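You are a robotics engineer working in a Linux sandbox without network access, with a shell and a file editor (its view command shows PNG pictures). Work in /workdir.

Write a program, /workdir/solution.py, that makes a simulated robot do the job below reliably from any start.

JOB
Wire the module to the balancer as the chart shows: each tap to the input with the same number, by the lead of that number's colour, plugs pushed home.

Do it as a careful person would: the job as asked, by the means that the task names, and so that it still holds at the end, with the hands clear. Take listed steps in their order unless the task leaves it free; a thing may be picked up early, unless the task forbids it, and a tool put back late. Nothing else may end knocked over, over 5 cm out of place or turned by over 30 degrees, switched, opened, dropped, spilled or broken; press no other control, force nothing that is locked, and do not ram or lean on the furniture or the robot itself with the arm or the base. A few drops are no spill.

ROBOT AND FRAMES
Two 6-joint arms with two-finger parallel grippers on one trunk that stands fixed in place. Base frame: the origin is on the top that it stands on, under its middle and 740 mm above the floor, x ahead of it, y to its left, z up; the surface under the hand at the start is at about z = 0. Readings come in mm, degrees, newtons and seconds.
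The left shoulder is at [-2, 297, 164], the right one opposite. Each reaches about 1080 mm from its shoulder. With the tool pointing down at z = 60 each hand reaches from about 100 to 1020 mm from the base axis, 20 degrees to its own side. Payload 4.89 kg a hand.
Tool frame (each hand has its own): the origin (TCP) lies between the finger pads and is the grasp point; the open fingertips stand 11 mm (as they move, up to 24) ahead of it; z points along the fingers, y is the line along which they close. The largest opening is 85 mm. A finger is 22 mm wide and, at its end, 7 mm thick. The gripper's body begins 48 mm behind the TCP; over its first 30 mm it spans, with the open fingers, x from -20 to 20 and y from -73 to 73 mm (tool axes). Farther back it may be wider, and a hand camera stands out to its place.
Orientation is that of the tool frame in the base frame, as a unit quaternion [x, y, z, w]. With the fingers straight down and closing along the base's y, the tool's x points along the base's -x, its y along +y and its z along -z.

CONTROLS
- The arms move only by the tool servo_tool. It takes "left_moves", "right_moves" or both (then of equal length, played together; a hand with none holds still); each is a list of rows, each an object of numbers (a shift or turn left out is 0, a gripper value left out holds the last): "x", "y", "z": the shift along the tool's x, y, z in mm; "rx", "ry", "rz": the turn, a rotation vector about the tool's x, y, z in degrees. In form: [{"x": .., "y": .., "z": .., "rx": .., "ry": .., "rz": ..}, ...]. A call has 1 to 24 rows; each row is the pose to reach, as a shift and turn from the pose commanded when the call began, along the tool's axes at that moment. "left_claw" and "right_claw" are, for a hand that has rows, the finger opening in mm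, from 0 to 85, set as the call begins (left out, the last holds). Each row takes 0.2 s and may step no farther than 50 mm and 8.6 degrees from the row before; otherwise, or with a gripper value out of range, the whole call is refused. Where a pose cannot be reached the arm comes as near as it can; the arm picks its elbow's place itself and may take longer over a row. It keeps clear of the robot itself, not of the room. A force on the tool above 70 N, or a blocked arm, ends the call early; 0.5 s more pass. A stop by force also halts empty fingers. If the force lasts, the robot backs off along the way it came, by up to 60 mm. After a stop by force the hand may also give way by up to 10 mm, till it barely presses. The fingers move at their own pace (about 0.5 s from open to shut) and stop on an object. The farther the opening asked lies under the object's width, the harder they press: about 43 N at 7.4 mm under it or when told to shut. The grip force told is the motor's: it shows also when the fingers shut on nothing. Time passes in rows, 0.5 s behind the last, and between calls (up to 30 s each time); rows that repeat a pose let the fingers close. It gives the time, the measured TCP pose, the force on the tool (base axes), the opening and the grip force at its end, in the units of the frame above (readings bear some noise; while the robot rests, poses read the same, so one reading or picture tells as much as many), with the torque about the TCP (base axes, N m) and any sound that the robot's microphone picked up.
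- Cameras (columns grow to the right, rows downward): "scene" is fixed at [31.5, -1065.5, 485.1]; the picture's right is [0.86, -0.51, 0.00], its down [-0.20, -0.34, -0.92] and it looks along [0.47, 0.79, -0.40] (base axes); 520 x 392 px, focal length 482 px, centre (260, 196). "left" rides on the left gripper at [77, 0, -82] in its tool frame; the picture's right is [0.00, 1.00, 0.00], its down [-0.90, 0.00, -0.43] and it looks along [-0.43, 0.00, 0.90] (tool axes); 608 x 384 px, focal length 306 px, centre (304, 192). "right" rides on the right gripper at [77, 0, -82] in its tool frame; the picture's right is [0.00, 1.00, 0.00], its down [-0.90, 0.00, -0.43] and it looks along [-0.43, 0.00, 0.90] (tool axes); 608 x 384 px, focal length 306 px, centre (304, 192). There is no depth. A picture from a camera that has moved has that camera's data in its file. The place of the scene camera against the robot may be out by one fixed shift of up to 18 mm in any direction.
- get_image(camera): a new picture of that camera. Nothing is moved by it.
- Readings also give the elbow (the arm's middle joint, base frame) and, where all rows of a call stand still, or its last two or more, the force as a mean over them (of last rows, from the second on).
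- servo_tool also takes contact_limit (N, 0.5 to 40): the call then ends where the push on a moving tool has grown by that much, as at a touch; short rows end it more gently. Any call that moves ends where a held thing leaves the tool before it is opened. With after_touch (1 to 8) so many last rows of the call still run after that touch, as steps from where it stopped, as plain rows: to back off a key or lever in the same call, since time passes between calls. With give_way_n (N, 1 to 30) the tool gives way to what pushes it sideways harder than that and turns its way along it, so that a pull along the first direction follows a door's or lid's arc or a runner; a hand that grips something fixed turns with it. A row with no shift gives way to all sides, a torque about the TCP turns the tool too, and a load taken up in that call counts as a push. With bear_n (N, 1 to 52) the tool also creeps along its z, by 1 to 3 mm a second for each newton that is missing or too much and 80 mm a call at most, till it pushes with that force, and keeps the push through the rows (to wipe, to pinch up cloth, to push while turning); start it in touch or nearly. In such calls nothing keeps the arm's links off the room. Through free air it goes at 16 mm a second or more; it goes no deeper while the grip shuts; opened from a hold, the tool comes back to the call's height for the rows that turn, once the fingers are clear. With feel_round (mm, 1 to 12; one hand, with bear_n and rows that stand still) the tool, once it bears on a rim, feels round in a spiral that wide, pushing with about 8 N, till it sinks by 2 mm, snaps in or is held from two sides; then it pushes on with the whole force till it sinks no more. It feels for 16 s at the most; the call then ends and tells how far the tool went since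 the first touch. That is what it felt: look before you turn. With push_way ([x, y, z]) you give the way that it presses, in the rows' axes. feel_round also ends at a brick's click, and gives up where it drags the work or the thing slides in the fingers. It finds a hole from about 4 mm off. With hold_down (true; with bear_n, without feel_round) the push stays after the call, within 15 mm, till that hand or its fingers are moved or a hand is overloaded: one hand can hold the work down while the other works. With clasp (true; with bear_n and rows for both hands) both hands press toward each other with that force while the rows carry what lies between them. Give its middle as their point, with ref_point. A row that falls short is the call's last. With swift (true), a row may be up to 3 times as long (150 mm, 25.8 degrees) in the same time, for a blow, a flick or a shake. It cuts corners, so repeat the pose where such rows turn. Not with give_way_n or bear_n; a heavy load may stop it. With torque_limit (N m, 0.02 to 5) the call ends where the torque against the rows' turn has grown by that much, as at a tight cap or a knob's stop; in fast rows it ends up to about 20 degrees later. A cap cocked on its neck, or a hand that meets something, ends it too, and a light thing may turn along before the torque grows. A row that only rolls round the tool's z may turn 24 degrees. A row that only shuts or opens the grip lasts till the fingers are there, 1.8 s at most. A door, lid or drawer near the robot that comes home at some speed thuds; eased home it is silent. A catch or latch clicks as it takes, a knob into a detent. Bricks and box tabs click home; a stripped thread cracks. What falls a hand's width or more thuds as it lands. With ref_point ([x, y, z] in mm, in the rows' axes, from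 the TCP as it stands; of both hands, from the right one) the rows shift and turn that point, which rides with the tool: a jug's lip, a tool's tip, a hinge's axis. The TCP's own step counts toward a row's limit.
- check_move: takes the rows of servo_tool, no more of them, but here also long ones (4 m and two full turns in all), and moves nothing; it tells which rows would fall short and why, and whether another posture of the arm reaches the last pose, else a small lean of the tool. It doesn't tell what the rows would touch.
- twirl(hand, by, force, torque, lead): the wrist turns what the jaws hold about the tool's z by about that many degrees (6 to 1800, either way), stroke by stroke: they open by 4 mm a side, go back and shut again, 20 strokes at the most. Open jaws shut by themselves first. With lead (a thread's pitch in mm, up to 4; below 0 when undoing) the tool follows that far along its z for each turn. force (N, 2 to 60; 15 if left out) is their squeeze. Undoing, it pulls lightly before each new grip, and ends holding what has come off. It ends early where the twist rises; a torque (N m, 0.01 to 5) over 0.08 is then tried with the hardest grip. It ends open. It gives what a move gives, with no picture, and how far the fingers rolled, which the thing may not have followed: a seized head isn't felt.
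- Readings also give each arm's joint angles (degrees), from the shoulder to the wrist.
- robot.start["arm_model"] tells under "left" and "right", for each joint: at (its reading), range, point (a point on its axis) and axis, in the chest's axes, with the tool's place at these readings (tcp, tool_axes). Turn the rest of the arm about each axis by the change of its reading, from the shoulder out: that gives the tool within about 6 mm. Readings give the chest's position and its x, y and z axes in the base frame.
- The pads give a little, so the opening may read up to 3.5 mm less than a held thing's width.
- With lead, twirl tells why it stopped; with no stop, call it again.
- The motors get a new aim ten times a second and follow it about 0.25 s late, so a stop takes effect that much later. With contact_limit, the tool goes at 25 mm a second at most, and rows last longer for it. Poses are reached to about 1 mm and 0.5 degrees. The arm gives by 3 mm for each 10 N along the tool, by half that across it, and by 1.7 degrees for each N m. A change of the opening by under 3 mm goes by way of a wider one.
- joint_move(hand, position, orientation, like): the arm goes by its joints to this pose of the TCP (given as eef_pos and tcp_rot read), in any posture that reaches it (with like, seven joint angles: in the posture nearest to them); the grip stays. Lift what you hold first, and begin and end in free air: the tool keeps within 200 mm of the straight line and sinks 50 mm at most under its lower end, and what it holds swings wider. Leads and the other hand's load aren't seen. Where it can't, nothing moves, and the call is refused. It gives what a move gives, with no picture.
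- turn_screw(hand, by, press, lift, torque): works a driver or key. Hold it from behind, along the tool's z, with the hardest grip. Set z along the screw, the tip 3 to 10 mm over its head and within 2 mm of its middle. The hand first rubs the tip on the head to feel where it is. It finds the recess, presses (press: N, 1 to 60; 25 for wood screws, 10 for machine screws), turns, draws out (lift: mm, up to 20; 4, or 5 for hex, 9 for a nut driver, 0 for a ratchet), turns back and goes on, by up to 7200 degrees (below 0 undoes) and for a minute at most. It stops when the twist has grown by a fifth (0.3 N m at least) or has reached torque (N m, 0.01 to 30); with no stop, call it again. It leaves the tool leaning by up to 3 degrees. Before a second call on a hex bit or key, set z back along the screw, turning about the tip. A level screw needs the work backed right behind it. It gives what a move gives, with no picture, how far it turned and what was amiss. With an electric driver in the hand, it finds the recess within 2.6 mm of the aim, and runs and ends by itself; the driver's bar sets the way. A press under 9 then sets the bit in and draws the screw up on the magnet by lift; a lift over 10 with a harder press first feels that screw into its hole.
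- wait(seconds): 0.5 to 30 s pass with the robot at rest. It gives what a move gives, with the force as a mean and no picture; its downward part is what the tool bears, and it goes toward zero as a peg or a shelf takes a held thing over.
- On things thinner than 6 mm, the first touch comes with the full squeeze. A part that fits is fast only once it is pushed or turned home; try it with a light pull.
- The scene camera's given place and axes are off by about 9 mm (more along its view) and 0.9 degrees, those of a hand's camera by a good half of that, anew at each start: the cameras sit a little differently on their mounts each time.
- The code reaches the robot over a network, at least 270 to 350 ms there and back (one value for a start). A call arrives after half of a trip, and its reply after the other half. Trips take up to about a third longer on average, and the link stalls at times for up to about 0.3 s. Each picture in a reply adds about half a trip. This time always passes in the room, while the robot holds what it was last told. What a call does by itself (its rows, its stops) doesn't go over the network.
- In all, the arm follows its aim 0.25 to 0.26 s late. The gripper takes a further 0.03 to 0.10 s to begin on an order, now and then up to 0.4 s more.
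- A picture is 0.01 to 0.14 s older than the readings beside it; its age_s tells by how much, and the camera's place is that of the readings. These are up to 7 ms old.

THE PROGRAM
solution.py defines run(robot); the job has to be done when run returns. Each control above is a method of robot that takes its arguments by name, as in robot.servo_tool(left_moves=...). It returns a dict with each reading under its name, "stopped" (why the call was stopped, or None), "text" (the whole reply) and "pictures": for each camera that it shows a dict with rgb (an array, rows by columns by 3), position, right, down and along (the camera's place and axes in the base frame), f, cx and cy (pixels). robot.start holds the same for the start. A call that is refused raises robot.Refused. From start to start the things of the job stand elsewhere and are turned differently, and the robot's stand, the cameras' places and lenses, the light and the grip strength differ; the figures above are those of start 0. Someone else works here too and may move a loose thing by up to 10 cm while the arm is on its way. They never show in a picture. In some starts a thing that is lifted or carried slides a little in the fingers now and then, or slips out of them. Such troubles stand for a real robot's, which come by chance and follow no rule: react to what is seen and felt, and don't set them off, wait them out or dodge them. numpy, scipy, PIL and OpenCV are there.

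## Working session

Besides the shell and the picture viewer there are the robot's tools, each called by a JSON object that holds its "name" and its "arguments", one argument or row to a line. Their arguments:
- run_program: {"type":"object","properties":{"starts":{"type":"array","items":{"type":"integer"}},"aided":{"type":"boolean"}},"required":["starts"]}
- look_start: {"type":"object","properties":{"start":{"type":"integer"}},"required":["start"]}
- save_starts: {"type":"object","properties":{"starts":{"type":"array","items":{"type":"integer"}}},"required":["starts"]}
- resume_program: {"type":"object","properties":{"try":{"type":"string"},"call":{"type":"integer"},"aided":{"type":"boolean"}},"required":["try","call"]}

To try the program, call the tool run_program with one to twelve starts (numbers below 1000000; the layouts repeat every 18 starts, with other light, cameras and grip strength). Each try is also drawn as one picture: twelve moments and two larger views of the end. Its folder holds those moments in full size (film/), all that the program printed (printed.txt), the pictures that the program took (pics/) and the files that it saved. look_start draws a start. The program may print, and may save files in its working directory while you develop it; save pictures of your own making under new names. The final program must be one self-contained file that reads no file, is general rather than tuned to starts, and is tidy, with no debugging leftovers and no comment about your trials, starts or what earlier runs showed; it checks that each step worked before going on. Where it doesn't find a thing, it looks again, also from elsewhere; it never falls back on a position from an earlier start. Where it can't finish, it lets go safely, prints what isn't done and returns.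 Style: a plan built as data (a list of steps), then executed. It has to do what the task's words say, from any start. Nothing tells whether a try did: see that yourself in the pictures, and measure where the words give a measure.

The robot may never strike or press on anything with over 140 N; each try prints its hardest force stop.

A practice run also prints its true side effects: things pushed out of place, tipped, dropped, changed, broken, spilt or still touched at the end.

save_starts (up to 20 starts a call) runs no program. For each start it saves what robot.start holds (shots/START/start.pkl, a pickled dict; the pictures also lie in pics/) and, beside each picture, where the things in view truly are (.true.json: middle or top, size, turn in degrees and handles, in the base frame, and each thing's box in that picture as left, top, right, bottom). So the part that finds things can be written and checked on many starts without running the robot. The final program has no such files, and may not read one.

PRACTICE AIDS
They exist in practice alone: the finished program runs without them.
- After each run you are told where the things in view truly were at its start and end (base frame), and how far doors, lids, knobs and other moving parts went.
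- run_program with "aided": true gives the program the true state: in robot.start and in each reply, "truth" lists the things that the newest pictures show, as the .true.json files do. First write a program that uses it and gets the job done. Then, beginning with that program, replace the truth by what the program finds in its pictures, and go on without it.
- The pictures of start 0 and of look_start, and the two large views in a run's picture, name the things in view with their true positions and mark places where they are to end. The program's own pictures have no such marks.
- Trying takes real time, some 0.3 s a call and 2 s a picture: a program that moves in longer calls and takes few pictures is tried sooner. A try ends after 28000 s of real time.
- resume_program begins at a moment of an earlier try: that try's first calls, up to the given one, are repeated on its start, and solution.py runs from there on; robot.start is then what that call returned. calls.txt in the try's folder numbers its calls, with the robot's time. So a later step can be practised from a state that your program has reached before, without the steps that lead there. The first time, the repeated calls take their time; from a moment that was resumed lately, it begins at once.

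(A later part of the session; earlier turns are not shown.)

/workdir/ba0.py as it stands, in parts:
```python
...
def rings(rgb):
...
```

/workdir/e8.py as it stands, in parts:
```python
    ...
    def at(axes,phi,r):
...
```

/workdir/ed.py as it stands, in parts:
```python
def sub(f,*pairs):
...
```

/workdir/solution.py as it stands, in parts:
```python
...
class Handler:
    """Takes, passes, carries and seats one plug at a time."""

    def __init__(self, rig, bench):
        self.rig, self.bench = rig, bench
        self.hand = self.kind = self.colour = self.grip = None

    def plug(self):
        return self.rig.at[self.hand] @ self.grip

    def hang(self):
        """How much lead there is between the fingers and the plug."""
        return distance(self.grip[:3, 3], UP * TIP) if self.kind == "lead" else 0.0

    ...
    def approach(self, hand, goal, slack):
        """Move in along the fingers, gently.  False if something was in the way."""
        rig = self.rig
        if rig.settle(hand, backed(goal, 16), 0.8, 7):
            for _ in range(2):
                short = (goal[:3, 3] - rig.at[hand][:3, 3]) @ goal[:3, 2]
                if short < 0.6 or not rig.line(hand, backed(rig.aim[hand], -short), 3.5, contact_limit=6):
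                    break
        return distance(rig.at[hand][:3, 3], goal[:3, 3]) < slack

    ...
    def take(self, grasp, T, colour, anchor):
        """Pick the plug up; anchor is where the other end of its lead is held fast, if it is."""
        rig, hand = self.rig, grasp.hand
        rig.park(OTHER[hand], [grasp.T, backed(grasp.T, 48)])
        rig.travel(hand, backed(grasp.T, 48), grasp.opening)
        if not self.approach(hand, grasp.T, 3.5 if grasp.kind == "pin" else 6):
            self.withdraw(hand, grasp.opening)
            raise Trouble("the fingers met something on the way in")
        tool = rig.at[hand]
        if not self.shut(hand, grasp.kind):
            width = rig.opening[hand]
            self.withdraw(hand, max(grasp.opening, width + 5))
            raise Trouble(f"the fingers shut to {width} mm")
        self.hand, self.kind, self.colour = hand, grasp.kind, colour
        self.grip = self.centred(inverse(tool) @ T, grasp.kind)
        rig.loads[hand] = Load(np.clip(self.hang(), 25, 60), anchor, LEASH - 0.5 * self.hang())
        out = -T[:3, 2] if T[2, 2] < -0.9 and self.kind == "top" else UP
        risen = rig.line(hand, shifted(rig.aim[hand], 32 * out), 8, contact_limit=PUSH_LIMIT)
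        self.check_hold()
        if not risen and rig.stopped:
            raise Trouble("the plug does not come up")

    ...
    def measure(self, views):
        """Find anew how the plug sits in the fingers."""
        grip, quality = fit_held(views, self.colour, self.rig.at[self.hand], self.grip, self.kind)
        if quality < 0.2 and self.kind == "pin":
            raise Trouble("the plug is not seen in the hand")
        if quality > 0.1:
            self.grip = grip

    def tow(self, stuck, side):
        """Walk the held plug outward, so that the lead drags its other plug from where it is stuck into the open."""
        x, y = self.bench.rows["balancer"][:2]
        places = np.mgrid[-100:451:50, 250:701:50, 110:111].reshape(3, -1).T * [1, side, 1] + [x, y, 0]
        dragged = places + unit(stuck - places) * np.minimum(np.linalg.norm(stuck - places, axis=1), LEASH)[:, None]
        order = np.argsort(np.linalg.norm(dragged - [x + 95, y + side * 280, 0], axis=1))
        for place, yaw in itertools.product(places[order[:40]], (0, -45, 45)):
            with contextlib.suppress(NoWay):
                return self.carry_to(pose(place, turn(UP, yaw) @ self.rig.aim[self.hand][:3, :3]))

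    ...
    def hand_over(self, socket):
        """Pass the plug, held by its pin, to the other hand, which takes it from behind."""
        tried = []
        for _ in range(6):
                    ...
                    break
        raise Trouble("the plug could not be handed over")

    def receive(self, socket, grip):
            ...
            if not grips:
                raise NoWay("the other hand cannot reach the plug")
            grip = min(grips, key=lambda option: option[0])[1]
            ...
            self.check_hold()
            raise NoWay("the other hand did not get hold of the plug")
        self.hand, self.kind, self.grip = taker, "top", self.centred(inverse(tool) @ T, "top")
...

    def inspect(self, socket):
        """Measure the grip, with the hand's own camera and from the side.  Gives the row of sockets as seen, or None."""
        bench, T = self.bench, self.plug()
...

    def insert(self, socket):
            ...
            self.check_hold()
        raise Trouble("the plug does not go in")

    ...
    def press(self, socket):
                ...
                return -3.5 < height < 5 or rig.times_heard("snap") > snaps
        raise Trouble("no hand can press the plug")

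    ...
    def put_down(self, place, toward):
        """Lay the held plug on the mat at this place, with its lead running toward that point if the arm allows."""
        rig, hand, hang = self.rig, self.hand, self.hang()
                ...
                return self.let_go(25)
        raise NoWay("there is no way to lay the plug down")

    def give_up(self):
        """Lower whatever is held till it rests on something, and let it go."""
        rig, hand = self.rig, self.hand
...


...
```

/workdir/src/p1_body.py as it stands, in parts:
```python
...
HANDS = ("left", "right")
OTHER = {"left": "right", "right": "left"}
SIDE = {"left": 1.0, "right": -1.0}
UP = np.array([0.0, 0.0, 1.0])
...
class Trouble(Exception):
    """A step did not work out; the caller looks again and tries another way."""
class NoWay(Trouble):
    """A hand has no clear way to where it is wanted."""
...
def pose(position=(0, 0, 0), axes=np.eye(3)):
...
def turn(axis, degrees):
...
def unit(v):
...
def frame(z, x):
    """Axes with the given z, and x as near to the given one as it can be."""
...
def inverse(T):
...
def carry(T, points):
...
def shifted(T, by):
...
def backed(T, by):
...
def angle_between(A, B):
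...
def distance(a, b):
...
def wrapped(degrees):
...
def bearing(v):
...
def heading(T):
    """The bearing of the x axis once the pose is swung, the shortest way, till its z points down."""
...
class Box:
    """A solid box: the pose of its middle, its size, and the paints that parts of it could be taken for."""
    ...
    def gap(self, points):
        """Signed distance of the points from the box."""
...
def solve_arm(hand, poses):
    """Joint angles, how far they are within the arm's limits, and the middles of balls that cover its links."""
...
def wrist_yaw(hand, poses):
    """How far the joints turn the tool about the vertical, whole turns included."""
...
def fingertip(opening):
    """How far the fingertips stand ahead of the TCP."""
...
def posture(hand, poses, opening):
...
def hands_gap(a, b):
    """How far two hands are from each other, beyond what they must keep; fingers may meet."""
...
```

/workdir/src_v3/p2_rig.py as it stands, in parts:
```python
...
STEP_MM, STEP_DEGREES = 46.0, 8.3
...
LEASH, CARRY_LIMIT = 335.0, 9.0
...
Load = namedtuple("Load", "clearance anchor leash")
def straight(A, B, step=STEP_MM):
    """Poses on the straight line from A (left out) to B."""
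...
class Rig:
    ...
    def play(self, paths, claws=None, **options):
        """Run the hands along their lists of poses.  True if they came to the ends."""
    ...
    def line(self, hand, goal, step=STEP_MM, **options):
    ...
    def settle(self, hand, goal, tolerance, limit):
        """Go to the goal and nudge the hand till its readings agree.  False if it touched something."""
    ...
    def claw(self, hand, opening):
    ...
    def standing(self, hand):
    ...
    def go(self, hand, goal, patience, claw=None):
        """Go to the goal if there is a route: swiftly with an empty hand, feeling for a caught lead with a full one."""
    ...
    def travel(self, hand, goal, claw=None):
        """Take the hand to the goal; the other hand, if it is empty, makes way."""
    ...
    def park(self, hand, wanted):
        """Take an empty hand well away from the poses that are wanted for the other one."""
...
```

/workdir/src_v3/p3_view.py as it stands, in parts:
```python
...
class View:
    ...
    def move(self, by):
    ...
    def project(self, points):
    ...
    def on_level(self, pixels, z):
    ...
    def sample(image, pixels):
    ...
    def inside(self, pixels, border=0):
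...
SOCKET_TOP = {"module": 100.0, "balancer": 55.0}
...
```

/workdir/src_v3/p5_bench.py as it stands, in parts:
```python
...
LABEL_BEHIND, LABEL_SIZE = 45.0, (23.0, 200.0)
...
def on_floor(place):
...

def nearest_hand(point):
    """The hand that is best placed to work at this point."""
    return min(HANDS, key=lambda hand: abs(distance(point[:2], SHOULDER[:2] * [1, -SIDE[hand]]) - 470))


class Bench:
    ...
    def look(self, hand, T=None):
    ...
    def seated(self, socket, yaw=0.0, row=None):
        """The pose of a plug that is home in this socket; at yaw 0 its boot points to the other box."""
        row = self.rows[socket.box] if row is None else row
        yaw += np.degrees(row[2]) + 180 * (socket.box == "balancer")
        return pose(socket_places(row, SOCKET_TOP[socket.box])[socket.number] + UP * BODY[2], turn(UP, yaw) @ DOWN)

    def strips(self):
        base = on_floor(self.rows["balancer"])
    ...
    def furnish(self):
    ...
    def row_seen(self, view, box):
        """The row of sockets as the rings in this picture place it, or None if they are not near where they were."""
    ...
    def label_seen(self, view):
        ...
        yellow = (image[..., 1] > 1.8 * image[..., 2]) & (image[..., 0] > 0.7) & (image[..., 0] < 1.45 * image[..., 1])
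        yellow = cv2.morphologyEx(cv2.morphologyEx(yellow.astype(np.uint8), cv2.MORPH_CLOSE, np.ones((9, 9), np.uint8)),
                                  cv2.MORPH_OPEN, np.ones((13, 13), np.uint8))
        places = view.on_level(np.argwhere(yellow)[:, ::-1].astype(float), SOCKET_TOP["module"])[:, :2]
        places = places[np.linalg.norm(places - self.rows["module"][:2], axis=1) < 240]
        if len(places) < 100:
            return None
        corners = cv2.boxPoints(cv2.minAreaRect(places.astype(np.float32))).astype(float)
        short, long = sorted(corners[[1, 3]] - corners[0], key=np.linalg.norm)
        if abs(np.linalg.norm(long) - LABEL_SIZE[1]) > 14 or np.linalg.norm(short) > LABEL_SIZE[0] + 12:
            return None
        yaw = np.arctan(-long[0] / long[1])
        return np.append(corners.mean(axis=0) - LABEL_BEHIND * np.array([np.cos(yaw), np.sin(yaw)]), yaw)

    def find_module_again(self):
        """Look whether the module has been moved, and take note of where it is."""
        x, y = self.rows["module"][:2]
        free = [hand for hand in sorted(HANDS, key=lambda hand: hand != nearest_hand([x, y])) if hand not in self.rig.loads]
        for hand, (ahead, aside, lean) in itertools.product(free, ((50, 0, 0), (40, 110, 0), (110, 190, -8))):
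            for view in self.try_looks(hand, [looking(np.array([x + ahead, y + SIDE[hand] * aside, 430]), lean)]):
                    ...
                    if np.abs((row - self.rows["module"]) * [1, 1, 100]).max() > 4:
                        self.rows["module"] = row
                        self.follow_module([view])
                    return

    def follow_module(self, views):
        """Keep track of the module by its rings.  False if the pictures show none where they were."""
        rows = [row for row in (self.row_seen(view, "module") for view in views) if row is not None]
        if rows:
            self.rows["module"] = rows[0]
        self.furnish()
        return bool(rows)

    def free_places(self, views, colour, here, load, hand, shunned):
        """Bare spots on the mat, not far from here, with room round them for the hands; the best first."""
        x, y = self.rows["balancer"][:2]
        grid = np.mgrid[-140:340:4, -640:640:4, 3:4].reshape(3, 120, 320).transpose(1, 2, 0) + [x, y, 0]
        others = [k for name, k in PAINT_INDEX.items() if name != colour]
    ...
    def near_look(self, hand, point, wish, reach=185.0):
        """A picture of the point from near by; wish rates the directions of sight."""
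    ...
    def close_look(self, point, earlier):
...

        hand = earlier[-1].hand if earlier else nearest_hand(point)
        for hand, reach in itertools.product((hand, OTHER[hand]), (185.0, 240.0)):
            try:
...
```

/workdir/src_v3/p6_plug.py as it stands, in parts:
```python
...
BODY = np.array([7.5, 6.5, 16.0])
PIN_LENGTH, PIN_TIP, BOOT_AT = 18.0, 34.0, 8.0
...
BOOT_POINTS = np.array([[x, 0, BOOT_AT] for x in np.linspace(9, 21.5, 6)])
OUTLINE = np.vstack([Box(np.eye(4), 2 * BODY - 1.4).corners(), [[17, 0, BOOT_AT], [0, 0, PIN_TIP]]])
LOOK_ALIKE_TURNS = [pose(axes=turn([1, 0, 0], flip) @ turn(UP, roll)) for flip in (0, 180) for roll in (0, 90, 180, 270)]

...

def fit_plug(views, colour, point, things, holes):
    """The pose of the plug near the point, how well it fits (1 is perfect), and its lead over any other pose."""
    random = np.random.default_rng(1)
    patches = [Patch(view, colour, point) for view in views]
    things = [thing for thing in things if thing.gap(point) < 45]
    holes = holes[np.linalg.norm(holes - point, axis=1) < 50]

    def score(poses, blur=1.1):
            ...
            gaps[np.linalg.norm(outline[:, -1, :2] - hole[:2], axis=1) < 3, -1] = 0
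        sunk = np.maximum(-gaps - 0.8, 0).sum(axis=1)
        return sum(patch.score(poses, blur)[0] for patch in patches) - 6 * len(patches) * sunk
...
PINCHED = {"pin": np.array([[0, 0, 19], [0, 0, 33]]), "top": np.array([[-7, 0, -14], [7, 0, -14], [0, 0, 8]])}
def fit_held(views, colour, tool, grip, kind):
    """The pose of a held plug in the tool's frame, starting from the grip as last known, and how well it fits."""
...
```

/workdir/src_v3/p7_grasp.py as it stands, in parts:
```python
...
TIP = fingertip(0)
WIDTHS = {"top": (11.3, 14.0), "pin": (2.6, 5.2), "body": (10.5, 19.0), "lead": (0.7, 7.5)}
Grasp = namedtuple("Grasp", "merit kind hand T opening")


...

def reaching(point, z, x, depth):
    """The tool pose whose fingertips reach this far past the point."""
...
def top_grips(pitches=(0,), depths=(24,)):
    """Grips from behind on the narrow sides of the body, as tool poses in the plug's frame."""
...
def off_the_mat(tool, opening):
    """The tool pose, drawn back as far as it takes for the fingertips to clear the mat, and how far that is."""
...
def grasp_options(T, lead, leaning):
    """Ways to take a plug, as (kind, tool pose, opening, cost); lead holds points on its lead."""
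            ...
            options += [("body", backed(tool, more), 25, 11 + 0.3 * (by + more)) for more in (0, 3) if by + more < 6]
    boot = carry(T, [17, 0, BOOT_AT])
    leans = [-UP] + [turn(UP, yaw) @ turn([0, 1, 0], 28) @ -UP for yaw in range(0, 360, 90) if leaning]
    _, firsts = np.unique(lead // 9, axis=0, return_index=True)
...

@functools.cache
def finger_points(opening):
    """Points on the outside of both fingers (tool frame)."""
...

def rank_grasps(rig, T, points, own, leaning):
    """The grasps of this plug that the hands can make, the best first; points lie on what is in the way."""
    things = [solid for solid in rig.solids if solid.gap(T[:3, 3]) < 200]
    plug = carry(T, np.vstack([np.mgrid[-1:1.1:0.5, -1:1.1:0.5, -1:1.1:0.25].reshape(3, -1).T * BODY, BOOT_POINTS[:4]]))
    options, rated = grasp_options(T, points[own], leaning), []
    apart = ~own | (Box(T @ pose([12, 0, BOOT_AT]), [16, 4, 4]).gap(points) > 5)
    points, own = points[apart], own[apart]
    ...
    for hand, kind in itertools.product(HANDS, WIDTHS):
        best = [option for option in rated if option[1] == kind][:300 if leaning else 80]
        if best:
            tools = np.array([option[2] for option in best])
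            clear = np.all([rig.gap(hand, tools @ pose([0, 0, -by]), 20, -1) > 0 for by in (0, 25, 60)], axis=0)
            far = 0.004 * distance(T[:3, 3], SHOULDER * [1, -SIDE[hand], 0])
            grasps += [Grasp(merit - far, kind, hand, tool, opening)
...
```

```bash
cd /workdir; cat > src/p8_hands.py <<'E'


# ---------------------------------------------------------------- handling

PUSH_LIMIT, HOVER, RELEASE, WELCOME = 22.0, 66.0, 20.5, 30.0
HOME_WITHIN, INSERT_TRIES = 1.0, 5
SEAT_YAWS = (0, -12, 12, -35, 35, -60, 60, -90, 90, -120, 120, -145, 145, -168, 168, 180)
STROKES = ((10, 56), (22, 64), (34, 70), (46, 76))
Seat = namedtuple("Seat", "cost yaw winding")


class Hold:
    """A plug in a hand.  It keeps count of how far the plug's turns wind its lead round it, for a lead
    that is wound by over half a turn gets under the plug and keeps it from going home."""

    def __init__(self, hand, kind, tool, T, course):
        self.hand, self.kind, self.tool, self.course = hand, kind, tool, course
        self.grip = inverse(tool) @ T
        if kind in PINCHED:
            middle, pin = PINCHED[kind].mean(axis=0), self.grip[:3, 2]
            boot = np.cross([0, np.sign(self.grip[1, 1]), 0], pin) if kind == "top" else self.grip[:3, 0]
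            squared = frame(pin * [1, 0, 1], boot)
            self.grip = pose(carry(self.grip, middle) * [1, 0, 1] - squared @ middle, squared)

    def hang(self):
        """How much lead there is between the fingers and the plug."""
        return distance(self.grip[:3, 3], UP * TIP) if self.kind == "lead" else 0.0

    def winding(self, tools):
        """The winding in degrees with the hand at these poses; at 0 the boot points to the lead's far end."""
        (far_end, start, bend), first, plugs = self.course, self.tool @ self.grip, tools @ self.grip
        swing = wrist_yaw(self.hand, tools) - wrist_yaw(self.hand, self.tool)
        turned = swing + wrapped(heading(plugs) - heading(first) - swing)
        circled = wrapped(bearing(far_end - plugs[..., :3, 3]) - bearing(far_end - first[:3, 3]))
        return bend + wrapped(heading(first) - start) + turned - circled

    def passed(self, tool, taking):
        """The other hand's hold once it has taken the plug over; the poses are of this hand and of that."""
        T = tool @ self.grip
        course = Course(self.course.far_end, heading(T), self.winding(tool)[0])
        return Hold(OTHER[self.hand], "top", taking, T, course)

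    def best_seat(self, seats, shunned=()):
        """Of these yaws and tool poses, the one with the lead little wound and the boot toward the other box."""
        yaws, windings = seats[0], self.winding(seats[1])
        costs = np.minimum(np.abs(yaws), 90) / 18 + np.maximum(np.abs(windings) - 100, 0) / 12
        costs += sum(12 * (np.abs(windings - winding) < 65) for winding in shunned)
        return min(map(Seat, costs, yaws, windings))

    def passing_cost(self, tool, grip, seats):
        """What it costs to seat the plug if the other hand takes it over with this grip."""
        return self.passed(tool, tool @ self.grip @ grip).best_seat(seats).cost + 2.0 * (grip[0, 0] > 0)

    def offers(self, headings, slopes):
        """Axes of the plug that show its back to the other hand."""
        upright = frame(UP, self.grip[2, :3]).T
        return [frame(turn(UP, 90 * SIDE[self.hand] + by) @ turn([0, 1, 0], slope) @ [1, 0, 0], -UP) @ upright
                for by in headings for slope in slopes]

    def fitting(self, takers, spare):
        """Those of the other hand's grips that leave this much room between the two hands."""
        giving, T = posture(self.hand, self.tool, 22), self.tool @ self.grip
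        return [(grip, seats) for grip, seats in takers
                if hands_gap(giving, posture(OTHER[self.hand], T @ grip, WELCOME))[0] > spare]


class Handler:
    """Takes, passes, carries and seats one plug at a time."""

    def __init__(self, rig, bench):
        self.rig, self.bench = rig, bench
        self.hold = self.colour = None

    # -------- taking and letting go

    def plug(self):
        return self.rig.at[self.hold.hand] @ self.hold.grip

    def shut(self, hand, kind):
        low, high = WIDTHS[kind]
        return low < self.rig.claw(hand, END_SQUEEZE if kind == "ends" else 0) < high

    def holds(self):
        low, high = WIDTHS[self.hold.kind]
        return max(low - 0.5, 0.5) < self.rig.opening[self.hold.hand] < high + 1

    def check_hold(self):
        if not self.holds():
            raise Trouble(f"the plug slipped in the {self.hold.hand} hand")

    def nudge(self, by, step=STEP_MM, **options):
        hand = self.hold.hand
        return self.rig.line(hand, shifted(self.rig.aim[hand], by), step, **options)

    def approach(self, hand, goal, slack):
        """Move in along the fingers, gently.  False if something was in the way."""
        rig = self.rig
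        if rig.settle(hand, backed(goal, 16), 0.8, 7):
            for _ in range(2):
                short = (goal[:3, 3] - rig.at[hand][:3, 3]) @ goal[:3, 2]
                if short < 0.6 or not rig.line(hand, backed(rig.aim[hand], -short), 3.5, contact_limit=6):
                    break
        return distance(rig.at[hand][:3, 3], goal[:3, 3]) < slack

    def withdraw(self, hand, opening, by=55):
        self.rig.claw(hand, opening)
        self.rig.line(hand, backed(self.rig.aim[hand], by), 25)

    def seize(self, grasp, T, colour, course, anchor):
        """Close the fingers on the plug; anchor is where the other end of its lead is held fast, if it is."""
        rig, hand = self.rig, grasp.hand
        rig.park(OTHER[hand], [grasp.T, backed(grasp.T, 48)])
        rig.travel(hand, backed(grasp.T, 48), grasp.opening)
        if not self.approach(hand, grasp.T, 3.5 if grasp.kind == "pin" else 6):
            self.withdraw(hand, grasp.opening)
            raise Trouble("the fingers met something on the way in")
        tool = rig.at[hand]
        kinds = (grasp.kind, "body") if grasp.kind == "ends" else (grasp.kind,)
        kind = next((kind for kind in kinds if self.shut(hand, kind)), None)
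        if kind is None:
            width = rig.opening[hand]
            self.withdraw(hand, max(grasp.opening, width + 5))
            raise Trouble(f"the fingers shut to {width} mm")
        self.hold, self.colour = Hold(hand, kind, tool, T, course), colour
        hang = self.hold.hang()
        rig.loads[hand] = Load(np.clip(hang, 25, 60), anchor, LEASH - 0.5 * hang)

    def lift(self):
        pin = self.plug()[:3, 2]
        risen = self.nudge(32 * (-pin if pin[2] < -0.9 and self.hold.kind == "top" else UP), 8, contact_limit=PUSH_LIMIT)
        self.check_hold()
        if not risen and self.rig.stopped:
            raise Trouble("the plug does not come up")

    def carry_to(self, goal):
        self.rig.travel(self.hold.hand, goal)
        self.check_hold()

    def measure(self, views):
        """Find anew how the plug sits in the fingers."""
        hold = self.hold
        grip, quality = fit_held(views, self.colour, self.rig.at[hold.hand], hold.grip, hold.kind)
        if quality < 0.2 and hold.kind == "pin":
            raise Trouble("the plug is not seen in the hand")
        if quality > 0.1:
            hold.grip = grip

    def let_go(self, opening):
        hold, self.hold = self.hold, None
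        del self.rig.loads[hold.hand]
        self.withdraw(hold.hand, END_OPENING if hold.kind == "ends" else opening)

    def put_down(self, place, toward):
        """Lay the held plug on the mat at this place, with its lead running toward that point if the arm allows."""
        rig, hold = self.rig, self.hold
        hand, grip, hang, axes = hold.hand, hold.grip, hold.hang(), rig.aim[hold.hand][:3, :3]
        if hold.kind == "top":
            axes = turn(np.cross(UP, self.plug()[:3, 0]) @ axes[:, 1] * axes[:, 1], 35) @ axes
        points = np.vstack([finger_points(25)] + [carry(grip, OUTLINE)] * (hold.kind != "lead"))
        height = 3 + 5 * (hold.kind == "lead") - (points @ axes[2]).min()
        options = []
        for yaw in range(-150, 181, 30):
            turned = turn(UP, yaw) @ axes
            run = unit(turned @ (UP * TIP - grip[:3, 3] if hang else grip[:3, 0]) * [1, 1, 0])
            tool = pose((place - turned @ grip[:3, 3]) * [1, 1, 0] + UP * height, turned)
            above = shifted(tool, UP * max(70, hang + 20) - run * max(hang - 45, 0))
            if rig.gap(hand, [tool, above], 25, 2).min() > 0:
                cost = 0.003 * abs(yaw) + 0.008 * abs(hold.winding(tool)[0]) - run @ unit((toward - place) * [1, 1, 0])
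                options.append((cost, tool, above))
        for _, tool, above in sorted(options, key=lambda option: option[0]):
            with contextlib.suppress(NoWay):
                rig.park(OTHER[hand], [tool, above])
                self.carry_to(above)
                rig.line(hand, tool, 5, contact_limit=6)
                return self.let_go(25)
        raise NoWay("there is no way to lay the plug down")

    def give_up(self):
        """Lower whatever is held till it rests on something, and let it go."""
        rig, hand = self.rig, self.hold.hand
        if rig.opening[hand] > 0.5:
            other = rig.standing(OTHER[hand])
            way = [shifted(rig.aim[hand], UP * -by) for by in range(0, 300, 5)]
            way = list(itertools.takewhile(lambda T: rig.gap(hand, T, 25, 6, other)[0] > 0, way))
            if way:
                rig.play({hand: way}, contact_limit=5)
        self.let_go(25)

    # -------- plugs that are stuck

    def tow(self, stuck, side):
        """Walk the held plug outward, so that the lead drags its other plug from where it is stuck into the open."""
        x, y = self.bench.rows["balancer"][:2]
        places = np.mgrid[-100:451:50, 250:701:50, 110:111].reshape(3, -1).T * [1, side, 1] + [x, y, 0]
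        dragged = places + unit(stuck - places) * np.minimum(np.linalg.norm(stuck - places, axis=1), LEASH)[:, None]
        order = np.argsort(np.linalg.norm(dragged - [x + 95, y + side * 280, 0], axis=1))
        for place, yaw in itertools.product(places[order[:40]], (0, -45, 45)):
            with contextlib.suppress(NoWay):
                return self.carry_to(pose(place, turn(UP, yaw) @ self.rig.aim[self.hold.hand][:3, :3]))

    def set_on(self, strip):
        """Swing the held plug, which lies against this strip, round its edge and leave it on top."""
        hand, start = self.hold.hand, carry(inverse(strip.T), self.plug()[:3, 3])
        inward = np.clip(start, [-8, -72, -99], [8, 72, 99]) - start
        stops = [shifted(self.rig.aim[hand], strip.T[:3, :3] @ inward * part + UP * (strip.half[2] + above - start[2]))
                 for part, above in ((0, 7), (0.35, 14), (0.7, 16), (1, 15), (1, 9.5))]
        path = [T for A, B in itertools.pairwise([self.rig.aim[hand]] + stops) for T in straight(A, B, 3)]
        self.rig.play({hand: path}, contact_limit=35)
        self.let_go(END_OPENING)

    def squaring(self, hand, tool, T, strip):
        """Poses that swing a hand which holds the plug at T till its fingers close along the strip, or None."""
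        along, pivot = strip.T[:3, 1], pose(carry(T, LEAD_ROOT))
        off = wrapped(2 * (bearing(along) - bearing(tool[:3, 1]))) / 2
        for by in (off, off - np.sign(off) * 30 * (abs(off) > 30), off - np.sign(off) * 180) + (0,) * (abs(off) < 35):
            path = [pivot @ pose(UP * 1.5, turn(UP, part * by)) @ inverse(pivot) @ tool
                    for part in np.linspace(0, 1, int(abs(by) / 7) + 2)]
            ends = [shifted(path[-1], way * 40 * along + UP * 10) for way in (-1, 1)]
            if self.rig.gap(hand, path + ends, 14, -1).min() > 0:
                return path
        return None

    def slacken(self, lowest):
        """Give way to the lead's pull, but not to below this height."""
        for _ in range(4):
            force, height = self.rig.force[self.hold.hand], self.rig.aim[self.hold.hand][2, 3]
            step = np.maximum(force / 2.2, [-np.inf, -np.inf, lowest - height])
            if np.linalg.norm(step) < 2.2:
                break
            self.nudge(step, 10)

    def comes_up(self):
        """Whether the held plug can be lifted; if not it is put back."""
        hand = self.hold.hand
        start = self.rig.aim[hand]
        risen = self.nudge(UP * 55, 4, contact_limit=25)
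        self.check_hold()
        if not risen:
            self.rig.line(hand, start, 10)
        return risen

    def work_free(self, strip, ways):
        """Draw a lead that is pinched in this strip out of it, by short strokes of its plug along the strip."""
        rig, hand = self.rig, self.hold.hand
        if self.comes_up():
            return
        rig.play({hand: self.squaring(hand, rig.aim[hand], self.plug(), strip) or [rig.aim[hand]]}, contact_limit=35)
        lowest = rig.aim[hand][2, 3]
        for way, (slope, length) in itertools.product(ways, STROKES):
            self.slacken(lowest)
            pull = length * turn(np.cross(way, UP), slope) @ way
            stroke = [shifted(rig.aim[hand], part * pull) for part in (0.5, 1, 1, 1)]
            if rig.gap(hand, stroke, 14, -1, rig.standing(OTHER[hand])).min() > 0:
                rig.play({hand: stroke})
                self.check_hold()
                if np.linalg.norm(rig.force[hand]) < 10 and not rig.stopped and self.comes_up():
                    return
        self.slacken(lowest)
        if not self.comes_up():
            self.let_go(25)
            raise Trouble("its lead stays pinched in a strip")

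    # -------- passing from hand to hand

    def seats(self, hand, grip, socket):
        """The yaws at which this hand can seat a plug that it holds like this, and its poses there; or None."""
        yaws = np.array([yaw for yaw in SEAT_YAWS if self.bench.boot_has_room(socket, yaw)])
        tools = np.array([self.bench.seated(socket, yaw) for yaw in yaws]) @ inverse(grip)
        clear = np.all([self.rig.gap(hand, pose(UP * by) @ tools, RELEASE, 1) > 0 for by in (0, HOVER)], axis=0)
        return (yaws[clear], tools[clear]) if clear.any() else None

    def takers(self, hand, socket):
        """The grips from behind (tool in the plug's frame) with which this hand can seat the plug, with their seats."""
        ways = [(grip, self.seats(hand, inverse(grip), socket)) for grip in top_grips()]
        return [(grip, seats) for grip, seats in ways if seats is not None]

    def prospect(self, hold, socket, takers):
        """What it would cost to seat a plug from this hold; None if it would have to be laid down first."""
        if hold.kind == "top":
            seats = self.seats(hold.hand, hold.grip, socket)
            return seats and hold.best_seat(seats).cost
        takers = hold.fitting(takers, 2) if hold.kind == "pin" else []
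        if not takers:
            return None
        place = (hold.tool[:3, 3] + self.bench.seated(socket)[:3, 3]) / 2 * [1, 1, 0] + UP * 185
        tools = np.array([pose(place, axes) for axes in hold.offers((-30, 30), (45,))]) @ inverse(hold.grip)
        return min([hold.passing_cost(tool, *taker) for tool in tools[solve_arm(hold.hand, tools)[1] > 0]
                    for taker in takers], default=5.0)

    def meetings(self, socket):
        """Poses of the plug in the air at which the other hand can take it over, and its grips; the best first."""
        rig, hold = self.rig, self.hold
        giver, taker, anchor = hold.hand, OTHER[hold.hand], rig.loads[hold.hand].anchor
        target, here = self.bench.seated(socket)[:3, 3], self.plug()[:3, 3]
        places = np.mgrid[20:171:75, -300:301:60, 140:231:45].reshape(3, -1).T + self.bench.rows["balancer"] * [1, 1, 0]
        cost = np.linalg.norm(places - here, axis=1) + np.linalg.norm(places - target, axis=1) + 0.6 * places[:, 2]
        cost += 2 * np.maximum((places[:, 1] - target[1]) * np.sign(target[1] - here[1]), 0)
        usable = np.min([space.gap(places) for space in rig.loose], axis=0) > 55
        if anchor is not None:
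            usable &= np.linalg.norm(places - anchor, axis=1) < LEASH - 45
        found, takers = [], hold.fitting(self.takers(taker, socket), 0)
        offers, wrist = hold.offers(range(-60, 61, 20), (35, 45, 55)), rig.standing(giver).joints[0, 5]
        for k in [k for k in np.argsort(cost) if usable[k] and takers]:
            poses = np.array([pose(places[k], axes) for axes in offers])
            tools = poses @ inverse(hold.grip)
            giving, leaving = posture(giver, tools, 22), rig.gap(giver, tools @ pose([0, 0, -70]), 22)
            gaps = np.minimum(rig.gap(giver, tools, 22, 15), leaving)
            costs = cost[k] + 0.2 * np.abs(giving.joints[:, 5] - wrist) + 100 * np.abs(poses[:, 2, 2] + 0.707)
            for grip, seats in takers:
                room = np.min([gaps] + [rig.gap(taker, poses @ backed(grip, by), WELCOME, 15, giving) for by in (0, 75)], axis=0)
                options = [(costs[n] - 8 * min(room[n], 12) + 40 * hold.passing_cost(tools[n], grip, seats), poses[n], grip)
                           for n in np.flatnonzero(room > 0)]
                found += sorted(options, key=lambda option: option[0])[:1]
            if len(found) >= 12:
                break
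        return [option[1:] for option in sorted(found, key=lambda option: option[0])]

    def hand_over(self, socket):
        """Pass the plug, held by its pin, to the other hand, which takes it from behind."""
        tried = []
        for _ in range(6):
            for meeting, grip in self.meetings(socket):
                if all(distance(meeting[:3, 3], place) > 1 for place in tried):
                    tried.append(meeting[:3, 3])
                    with contextlib.suppress(NoWay):
                        self.carry_to(meeting @ inverse(self.hold.grip))
                        return self.receive(socket, grip)
                    break
        raise Trouble("the plug could not be handed over")

    def receive(self, socket, grip):
        rig, bench, hold = self.rig, self.bench, self.hold
        giver, taker = hold.hand, OTHER[hold.hand]
        views, takers, giving = [bench.look(giver)], self.takers(taker, socket), rig.standing(giver)
        for _ in range(3):
            standby = backed(self.plug() @ grip, 70)
            rig.travel(taker, standby, WELCOME)
            views.append(bench.look(taker))
            self.measure(views)
            T = self.plug()
            grips = [(hold.passing_cost(rig.at[giver], way, seats) + 0.03 * angle_between(T @ way, standby), way)
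                     for way, seats in takers
                     if rig.gap(taker, [T @ backed(way, by) for by in (0, 35, 70)], WELCOME, 5, giving).min() > -3]
            if not grips:
                raise NoWay("the other hand cannot reach the plug")
            grip = min(grips, key=lambda option: option[0])[1]
            if angle_between(T @ grip, standby) < 20:
                break
        else:
            rig.travel(taker, backed(T @ grip, 70), WELCOME)
        rig.line(taker, backed(T @ grip, 40), 20)
        reached = self.approach(taker, T @ grip, 5)
        taken = hold.passed(rig.at[giver], rig.at[taker])
        if not (reached and self.shut(taker, "top")):
            self.withdraw(taker, WELCOME, 70)
            self.check_hold()
            raise NoWay("the other hand did not get hold of the plug")
        self.hold, rig.loads[taker] = taken, rig.loads.pop(giver)
        self.withdraw(giver, 22, 70)
        self.check_hold()

    # -------- seating

    def height(self, home):
        return self.plug()[2, 3] - home[2, 3]

    def over(self, home, height):
        """The tool pose that holds the plug at this height above its home."""
        return shifted(home @ inverse(self.hold.grip), UP * height)

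    def inspect(self, socket):
        """Measure the grip, with the hand's own camera and from the side.  Gives the row of sockets as seen, or None."""
        bench, hand, T = self.bench, self.hold.hand, self.plug()
        views = [bench.look(hand)]
        with contextlib.suppress(Trouble):
            views.append(bench.near_look(OTHER[hand], carry(T, [0, 0, 25]),
                                         lambda ways: 80 * np.minimum(np.abs(ways @ T[:3, 1]), 0.78), 200.0))
        rows = [bench.row_seen(view, socket.box) for view in views]
        row = next((row for row in rows if row is not None), None)
        for view, own in zip(views, rows):
            if own is not None:
                view.move(bench.seated(socket, 0, row)[:3, 3] - bench.seated(socket, 0, own)[:3, 3])
        self.measure(views)
        if socket.box == "module":
            bench.follow_module(views)
        return row

    def gauge(self, socket, home):
        """Touch the box beside the socket with the pin, to learn just how far it stands out.  False if it is held up."""
        rig, hold = self.rig, self.hold
        beside = shifted(self.over(home, PIN_LENGTH + 5), -10 * self.bench.seated(socket)[:3, 0])
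        if rig.gap(hold.hand, self.over(home, 0), RELEASE, -9, rig.standing(OTHER[hold.hand]))[0] < 0:
            rig.park(OTHER[hold.hand], [self.over(home, 0)])
        if not rig.line(hold.hand, beside, contact_limit=CARRY_LIMIT):
            return False
        self.nudge(UP * -11, 1.5, contact_limit=5)
        error = self.height(home) - PIN_LENGTH
        if rig.stopped and -3 < error < 4:
            hold.grip = inverse(rig.at[hold.hand]) @ shifted(self.plug(), UP * -error)
        self.nudge(UP * 4)
        return True

    def push_in(self, home):
        """Lower the pin into the socket and push; if it binds, let the plug right itself and push again."""
        rig, hand = self.rig, self.hold.hand
        if not rig.settle(hand, self.over(home, PIN_LENGTH + 3), 0.55, CARRY_LIMIT):
            return
        self.nudge(UP * -10.5, 2, contact_limit=6)
        if self.height(home) > PIN_LENGTH - 4:
            self.nudge(UP * 2)
            rig.play({hand: [rig.aim[hand]] * 2}, bear_n=16, feel_round=4, push_way=list(-rig.aim[hand][2, :3]))
        if self.height(home) < PIN_LENGTH - 4:
            self.nudge(UP * -(self.height(home) + 10), 3, contact_limit=PUSH_LIMIT)
        if 3.3 < self.height(home) < 9:
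            rig.claw(hand, 17)
            rig.claw(hand, 0)
            self.nudge(UP * -(self.height(home) + 10), 3, contact_limit=PUSH_LIMIT)
        self.check_hold()

    def brush(self, socket, home):
        """Draw the plug out and sweep round the socket with its pin, to push aside a lead that lies there."""
        rig, hand = self.rig, self.hold.hand
        self.nudge(UP * (PIN_LENGTH + 5 - self.height(home)), 4)
        if rig.settle(hand, self.over(home, PIN_LENGTH + 1.2), 0.55, CARRY_LIMIT):
            middle, axes = rig.aim[hand], self.bench.seated(socket)[:3, :3]
            spiral = [shifted(middle, axes @ (turn(UP, 30 * k)[0] * [14, 8, 0]) * min(k / 8, 1)) for k in range(1, 22)]
            rig.play({hand: spiral + [middle]}, contact_limit=6)

    def insert(self, socket):
        """Carry the plug, held from behind, to its socket and push it home.  If a lead gets under it, it is
        drawn out and tried at another yaw; in the end it is left standing in the socket as far as it goes."""
        rig, bench, hold, shunned = self.rig, self.bench, self.hold, []
        for tries_left in range(INSERT_TRIES)[::-1]:
            seats = self.seats(hold.hand, hold.grip, socket)
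            if seats is None:
                raise Trouble(f"the {hold.hand} hand cannot reach the socket")
            seat = hold.best_seat(seats, shunned)
            home = bench.seated(socket, seat.yaw)
            rig.park(OTHER[hold.hand], [self.over(home, 0), self.over(home, 80)])
            self.carry_to(self.over(home, HOVER))
            home = bench.seated(socket, seat.yaw, self.inspect(socket))
            if distance(home[:2, 3], self.plug()[:2, 3]) > 25:
                continue
            if self.gauge(socket, home):
                self.push_in(home)
            if HOME_WITHIN < self.height(home) < 5:
                if shunned:
                    self.brush(socket, home)
                    self.push_in(home)
                shunned.append(seat.winding)
            if self.height(home) < (HOME_WITHIN if tries_left else 9):
                return self.let_go(RELEASE)
            self.nudge(UP * (HOVER - self.height(home)), 6)
            self.check_hold()
        raise Trouble("the plug does not go in")

    def press(self, socket):
        """Push on the back of the plug in this socket with shut fingers.  Gives its height above its home."""
        rig, home = self.rig, self.bench.seated(socket)
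        for hand, side in itertools.product(hands_for(home[:3, 3]), (-1, 1)):
            tool = reaching(carry(home, -UP * BODY[2]), -UP, side * home[:3, 0], 0)
            if rig.gap(hand, [tool, backed(tool, 40)], 0, 1).min() > 0:
                rig.park(OTHER[hand], [tool, backed(tool, 40)])
                rig.travel(hand, backed(tool, 40), 0)
                rig.settle(hand, backed(tool, 18), 1.2, PUSH_LIMIT)
                rig.line(hand, backed(tool, -11), 3, contact_limit=PUSH_LIMIT)
                height = rig.at[hand][2, 3] - tool[2, 3]
                rig.line(hand, backed(tool, 50), 25)
                return height
        raise Trouble("no hand can press the plug")
E
python3 - <<'E'
from ed import sub
sub('src/p7_grasp.py',
('''WIDTHS = {"top": (11.3, 14.0), "pin": (2.6, 5.2), "body": (10.5, 19.0), "lead": (0.7, 7.5)}
Grasp = namedtuple("Grasp", "merit kind hand T opening")
''','''WIDTHS = {"top": (11.3, 14.0), "pin": (2.6, 5.2), "body": (10.5, 19.0), "lead": (0.7, 7.5), "ends": (47.0, 54.0)}
END_OPENING, END_SQUEEZE = 58, 45.5
Grasp = namedtuple("Grasp", "merit kind hand T opening")
Course = namedtuple("Course", "far_end start bend")
'''),
('''def reaching(point''','''def lead_course(T, lead, far_end):
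    """Where the plug's lead ends, its bearing a little way from the plug, and the angle between the two."""
    here, way = carry(T, LEAD_ROOT), T[:3, 0]
    for _ in range(7):
        offsets = lead - here
        lengths = np.linalg.norm(offsets, axis=1)
        ahead = offsets[(lengths > 6) & (lengths < 14) & (offsets @ way > 0.4 * lengths)]
        if len(ahead) >= 3:
            here, way = here + ahead.mean(axis=0), unit(ahead.mean(axis=0))
    run = (here - T[:3, 3] + 50 * way) * [1, 1, 0]
    start = bearing(run) if np.linalg.norm(run) > 25 else heading(T)
    if far_end is None:
        far_end = T[:3, 3] + turn(UP, start) @ [250, 0, 0]
    return Course(far_end, start, wrapped(start - bearing(far_end - T[:3, 3])))


def reaching(point'''),
('''    boot = carry(T, [17, 0, BOOT_AT])
''','''    boot = carry(T, LEAD_ROOT)
'''),
('''@functools.cache
def finger_points''','''def end_options(T):
    """Ways to take a plug between its back and the tip of its pin."""
    options = []
    for closing, extra in ((T[:3, 2], 0), (unit(T[:3, 2] * [1, 1, 0]), 3)):
        for lean, side, aside, depth in itertools.product(range(-36, 37, 12), (-1, 1), (0, -3, 3, -5, 5), (9, 6)):
            z = turn(closing, lean) @ frame(closing, -UP)[:, 0]
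            x = side * np.cross(closing, z)
            tool = reaching(carry(T, [0, 0, PIN_LENGTH / 2]) + aside * x, z, x, depth + TIP - fingertip(50))
            tool, by = off_the_mat(tool, END_OPENING)
            if depth - by > 3:
                options.append(("ends", tool, END_OPENING, extra + 0.8 * abs(aside) - 0.4 * (depth - by)))
    return options if abs(T[2, 2]) < 0.8 else []


def side_options(T):
    """Ways to take a plug as deep as can be between the fingers, by two long sides of its body."""
    normal, options = T[:3, np.abs(T[2, :2]).argmin()], []
    for closing in (normal, unit(normal * [1, 1, 0])):
        for lean, side, aside, depth in itertools.product(range(-30, 31, 15), (-1, 1), (0, -4, 4), range(2, 17, 2)):
            z = turn(closing, lean) @ frame(closing, -UP)[:, 0]
            x = side * np.cross(closing, z)
            tool = reaching(carry(T, [0, 0, 5]) + aside * x, z, x, depth)
            options.append(("body", tool, 25, 0.4 * abs(aside) - 1.5 * min(depth, 8) - 0.3 * depth))
    return options if abs(normal[2]) < 0.6 else []


@functools.cache
def finger_points'''),
('''def rank_grasps(rig, T, points, own, leaning):
    """The grasps of this plug that the hands can make, the best first; points lie on what is in the way."""
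''','''def rank_grasps(rig, T, options, points, own, most=300):
    """Those of the ways to take this plug that the hands can make, the best first; points lie on what is in the way."""
'''),
('''    options, rated = grasp_options(T, points[own], leaning), []
''','''    rated = []
'''),
('''[:300 if leaning else 80]''','''[:most]'''),
('''            clear = np.all([rig.gap(hand, tools @ pose([0, 0, -by]), 20, -1) > 0 for by in (0, 25, 60)], axis=0)
''','''            opening = END_OPENING if kind == "ends" else 20
            clear = np.all([rig.gap(hand, tools @ pose([0, 0, -by]), opening, -1) > 0 for by in (0, 25, 60)], axis=0)
'''))
sub('src/p6_plug.py',
('''OUTLINE = np.vstack([Box(np.eye(4), 2 * BODY - 1.4).corners(), [[17, 0, BOOT_AT], [0, 0, PIN_TIP]]])
''','''LEAD_ROOT = np.array([17.0, 0.0, BOOT_AT])
OUTLINE = np.vstack([Box(np.eye(4), 2 * BODY - 1.4).corners(), LEAD_ROOT, UP * PIN_TIP])
'''),
('''def fit_plug(views, colour, point, things, holes):
    """The pose of the plug near the point, how well it fits (1 is perfect), and its lead over any other pose."""
''','''def fit_plug(views, colour, point, things, strips, holes):
    """The pose of the plug near the point, how well it fits (1 is perfect), and its lead over any other pose.

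    It keeps out of the things, but its pin may be in one of the holes and its lead may be pinched in a strip."""
'''),
('''        sunk = np.maximum''','''        for strip in strips:
            gaps[strip.gap(outline[:, -2]) < 0, -2] = 0
        sunk = np.maximum'''),
('''    things = [thing for thing in things if thing.gap(point) < 45]
''','''    things, strips = ([box for box in boxes if box.gap(point) < 45] for boxes in (things, strips))
'''))
sub('src/p5_bench.py',
('''def nearest_hand(point):
    """The hand that is best placed to work at this point."""
    return min(HANDS,''','''def hands_for(point):
    """Both hands, first the one that is better placed to work at this point."""
    return sorted(HANDS,'''),
('''    def strips(self):''','''    def boot_has_room(self, socket, yaw):
        tip = carry(self.seated(socket, yaw), [24, 0, 0])
        return all(distance(tip, self.seated(other)[:3, 3]) > 17 for other in self.plugged)

    def strips(self):'''),
('''        yellow = cv2.morphologyEx(cv2.morphologyEx(yellow.astype(np.uint8), cv2.MORPH_CLOSE, np.ones((9, 9), np.uint8)),
                                  cv2.MORPH_OPEN, np.ones((13, 13), np.uint8))
        places = view.on_level(np.argwhere(yellow)[:, ::-1].astype(float), SOCKET_TOP["module"])[:, :2]
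        places = places[np.linalg.norm(places - self.rows["module"][:2], axis=1) < 240]
        if len(places) < 100:
            return None
        corners = cv2.boxPoints(cv2.minAreaRect(places.astype(np.float32))).astype(float)
        short, long = sorted(corners[[1, 3]] - corners[0], key=np.linalg.norm)
        if abs(np.linalg.norm(long) - LABEL_SIZE[1]) > 14 or np.linalg.norm(short) > LABEL_SIZE[0] + 12:
            return None
        yaw = np.arctan(-long[0] / long[1])
        return np.append(corners.mean(axis=0) - LABEL_BEHIND * np.array([np.cos(yaw), np.sin(yaw)]), yaw)
''','''        yellow = cv2.morphologyEx(yellow.astype(np.uint8), cv2.MORPH_CLOSE, np.ones((9, 9), np.uint8))

        def best_fit(row, reach, cell):
            span = np.arange(-reach, reach + 1.0, cell)
            grid = carry(on_floor(row), np.dstack(np.meshgrid(span, span, SOCKET_TOP["module"])))
            pixels = view.project(grid + on_floor(row)[:3, 0] * LABEL_BEHIND)
            shown = (view.sample(yellow, pixels) * view.inside(pixels)).astype(np.float32)
            size = tuple(int(length / cell) | 1 for length in LABEL_SIZE)
            cover = cv2.blur(cv2.blur(shown, size, borderType=cv2.BORDER_CONSTANT), (3, 3))
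            return cover.max(), *grid.reshape(-1, 3)[cover.argmax(), :2], row[2]

        row = self.rows["module"]
        for yaws, reach, cell in ((range(-36, 37, 3), 240, 3), (np.arange(-2, 2.1, 0.5), 115, 1)):
            cover, *row = max(best_fit(np.add(row, [0, 0, np.radians(yaw)]), reach, cell) for yaw in yaws)
        return np.array(row) if cover > 0.85 else None
'''),
('''        free = [hand for hand in sorted(HANDS, key=lambda hand: hand != nearest_hand([x, y])) if hand not in self.rig.loads]
''','''        free = [hand for hand in hands_for([x, y]) if hand not in self.rig.loads]
'''),
('''                        self.rows["module"] = row
                        self.follow_module([view])
                    return

    def follow_module(self, views):
        """Keep track of the module by its rings.  False if the pictures show none where they were."""
        rows = [row for row in (self.row_seen(view, "module") for view in views) if row is not None]
        if rows:
            self.rows["module"] = rows[0]
        self.furnish()
        return bool(rows)
''','''                        self.rows["module"] = row
                        self.keep_to_rings([view])
                    return

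    def keep_to_rings(self, views):
        """Place the module anew by its rings.  False if the pictures show none where they were."""
        rows = [row for row in (self.row_seen(view, "module") for view in views) if row is not None]
        if rows:
            self.rows["module"] = rows[0]
        self.furnish()
        return bool(rows)

    def follow_module(self, views):
        if not self.keep_to_rings(views):
            self.find_module_again()
'''),
('''        hand = earlier[-1].hand if earlier else nearest_hand(point)
''','''        hand = earlier[-1].hand if earlier else hands_for(point)[0]
'''))
E
grep -n nearest_hand src/*.py
```

```text
(no output)
```

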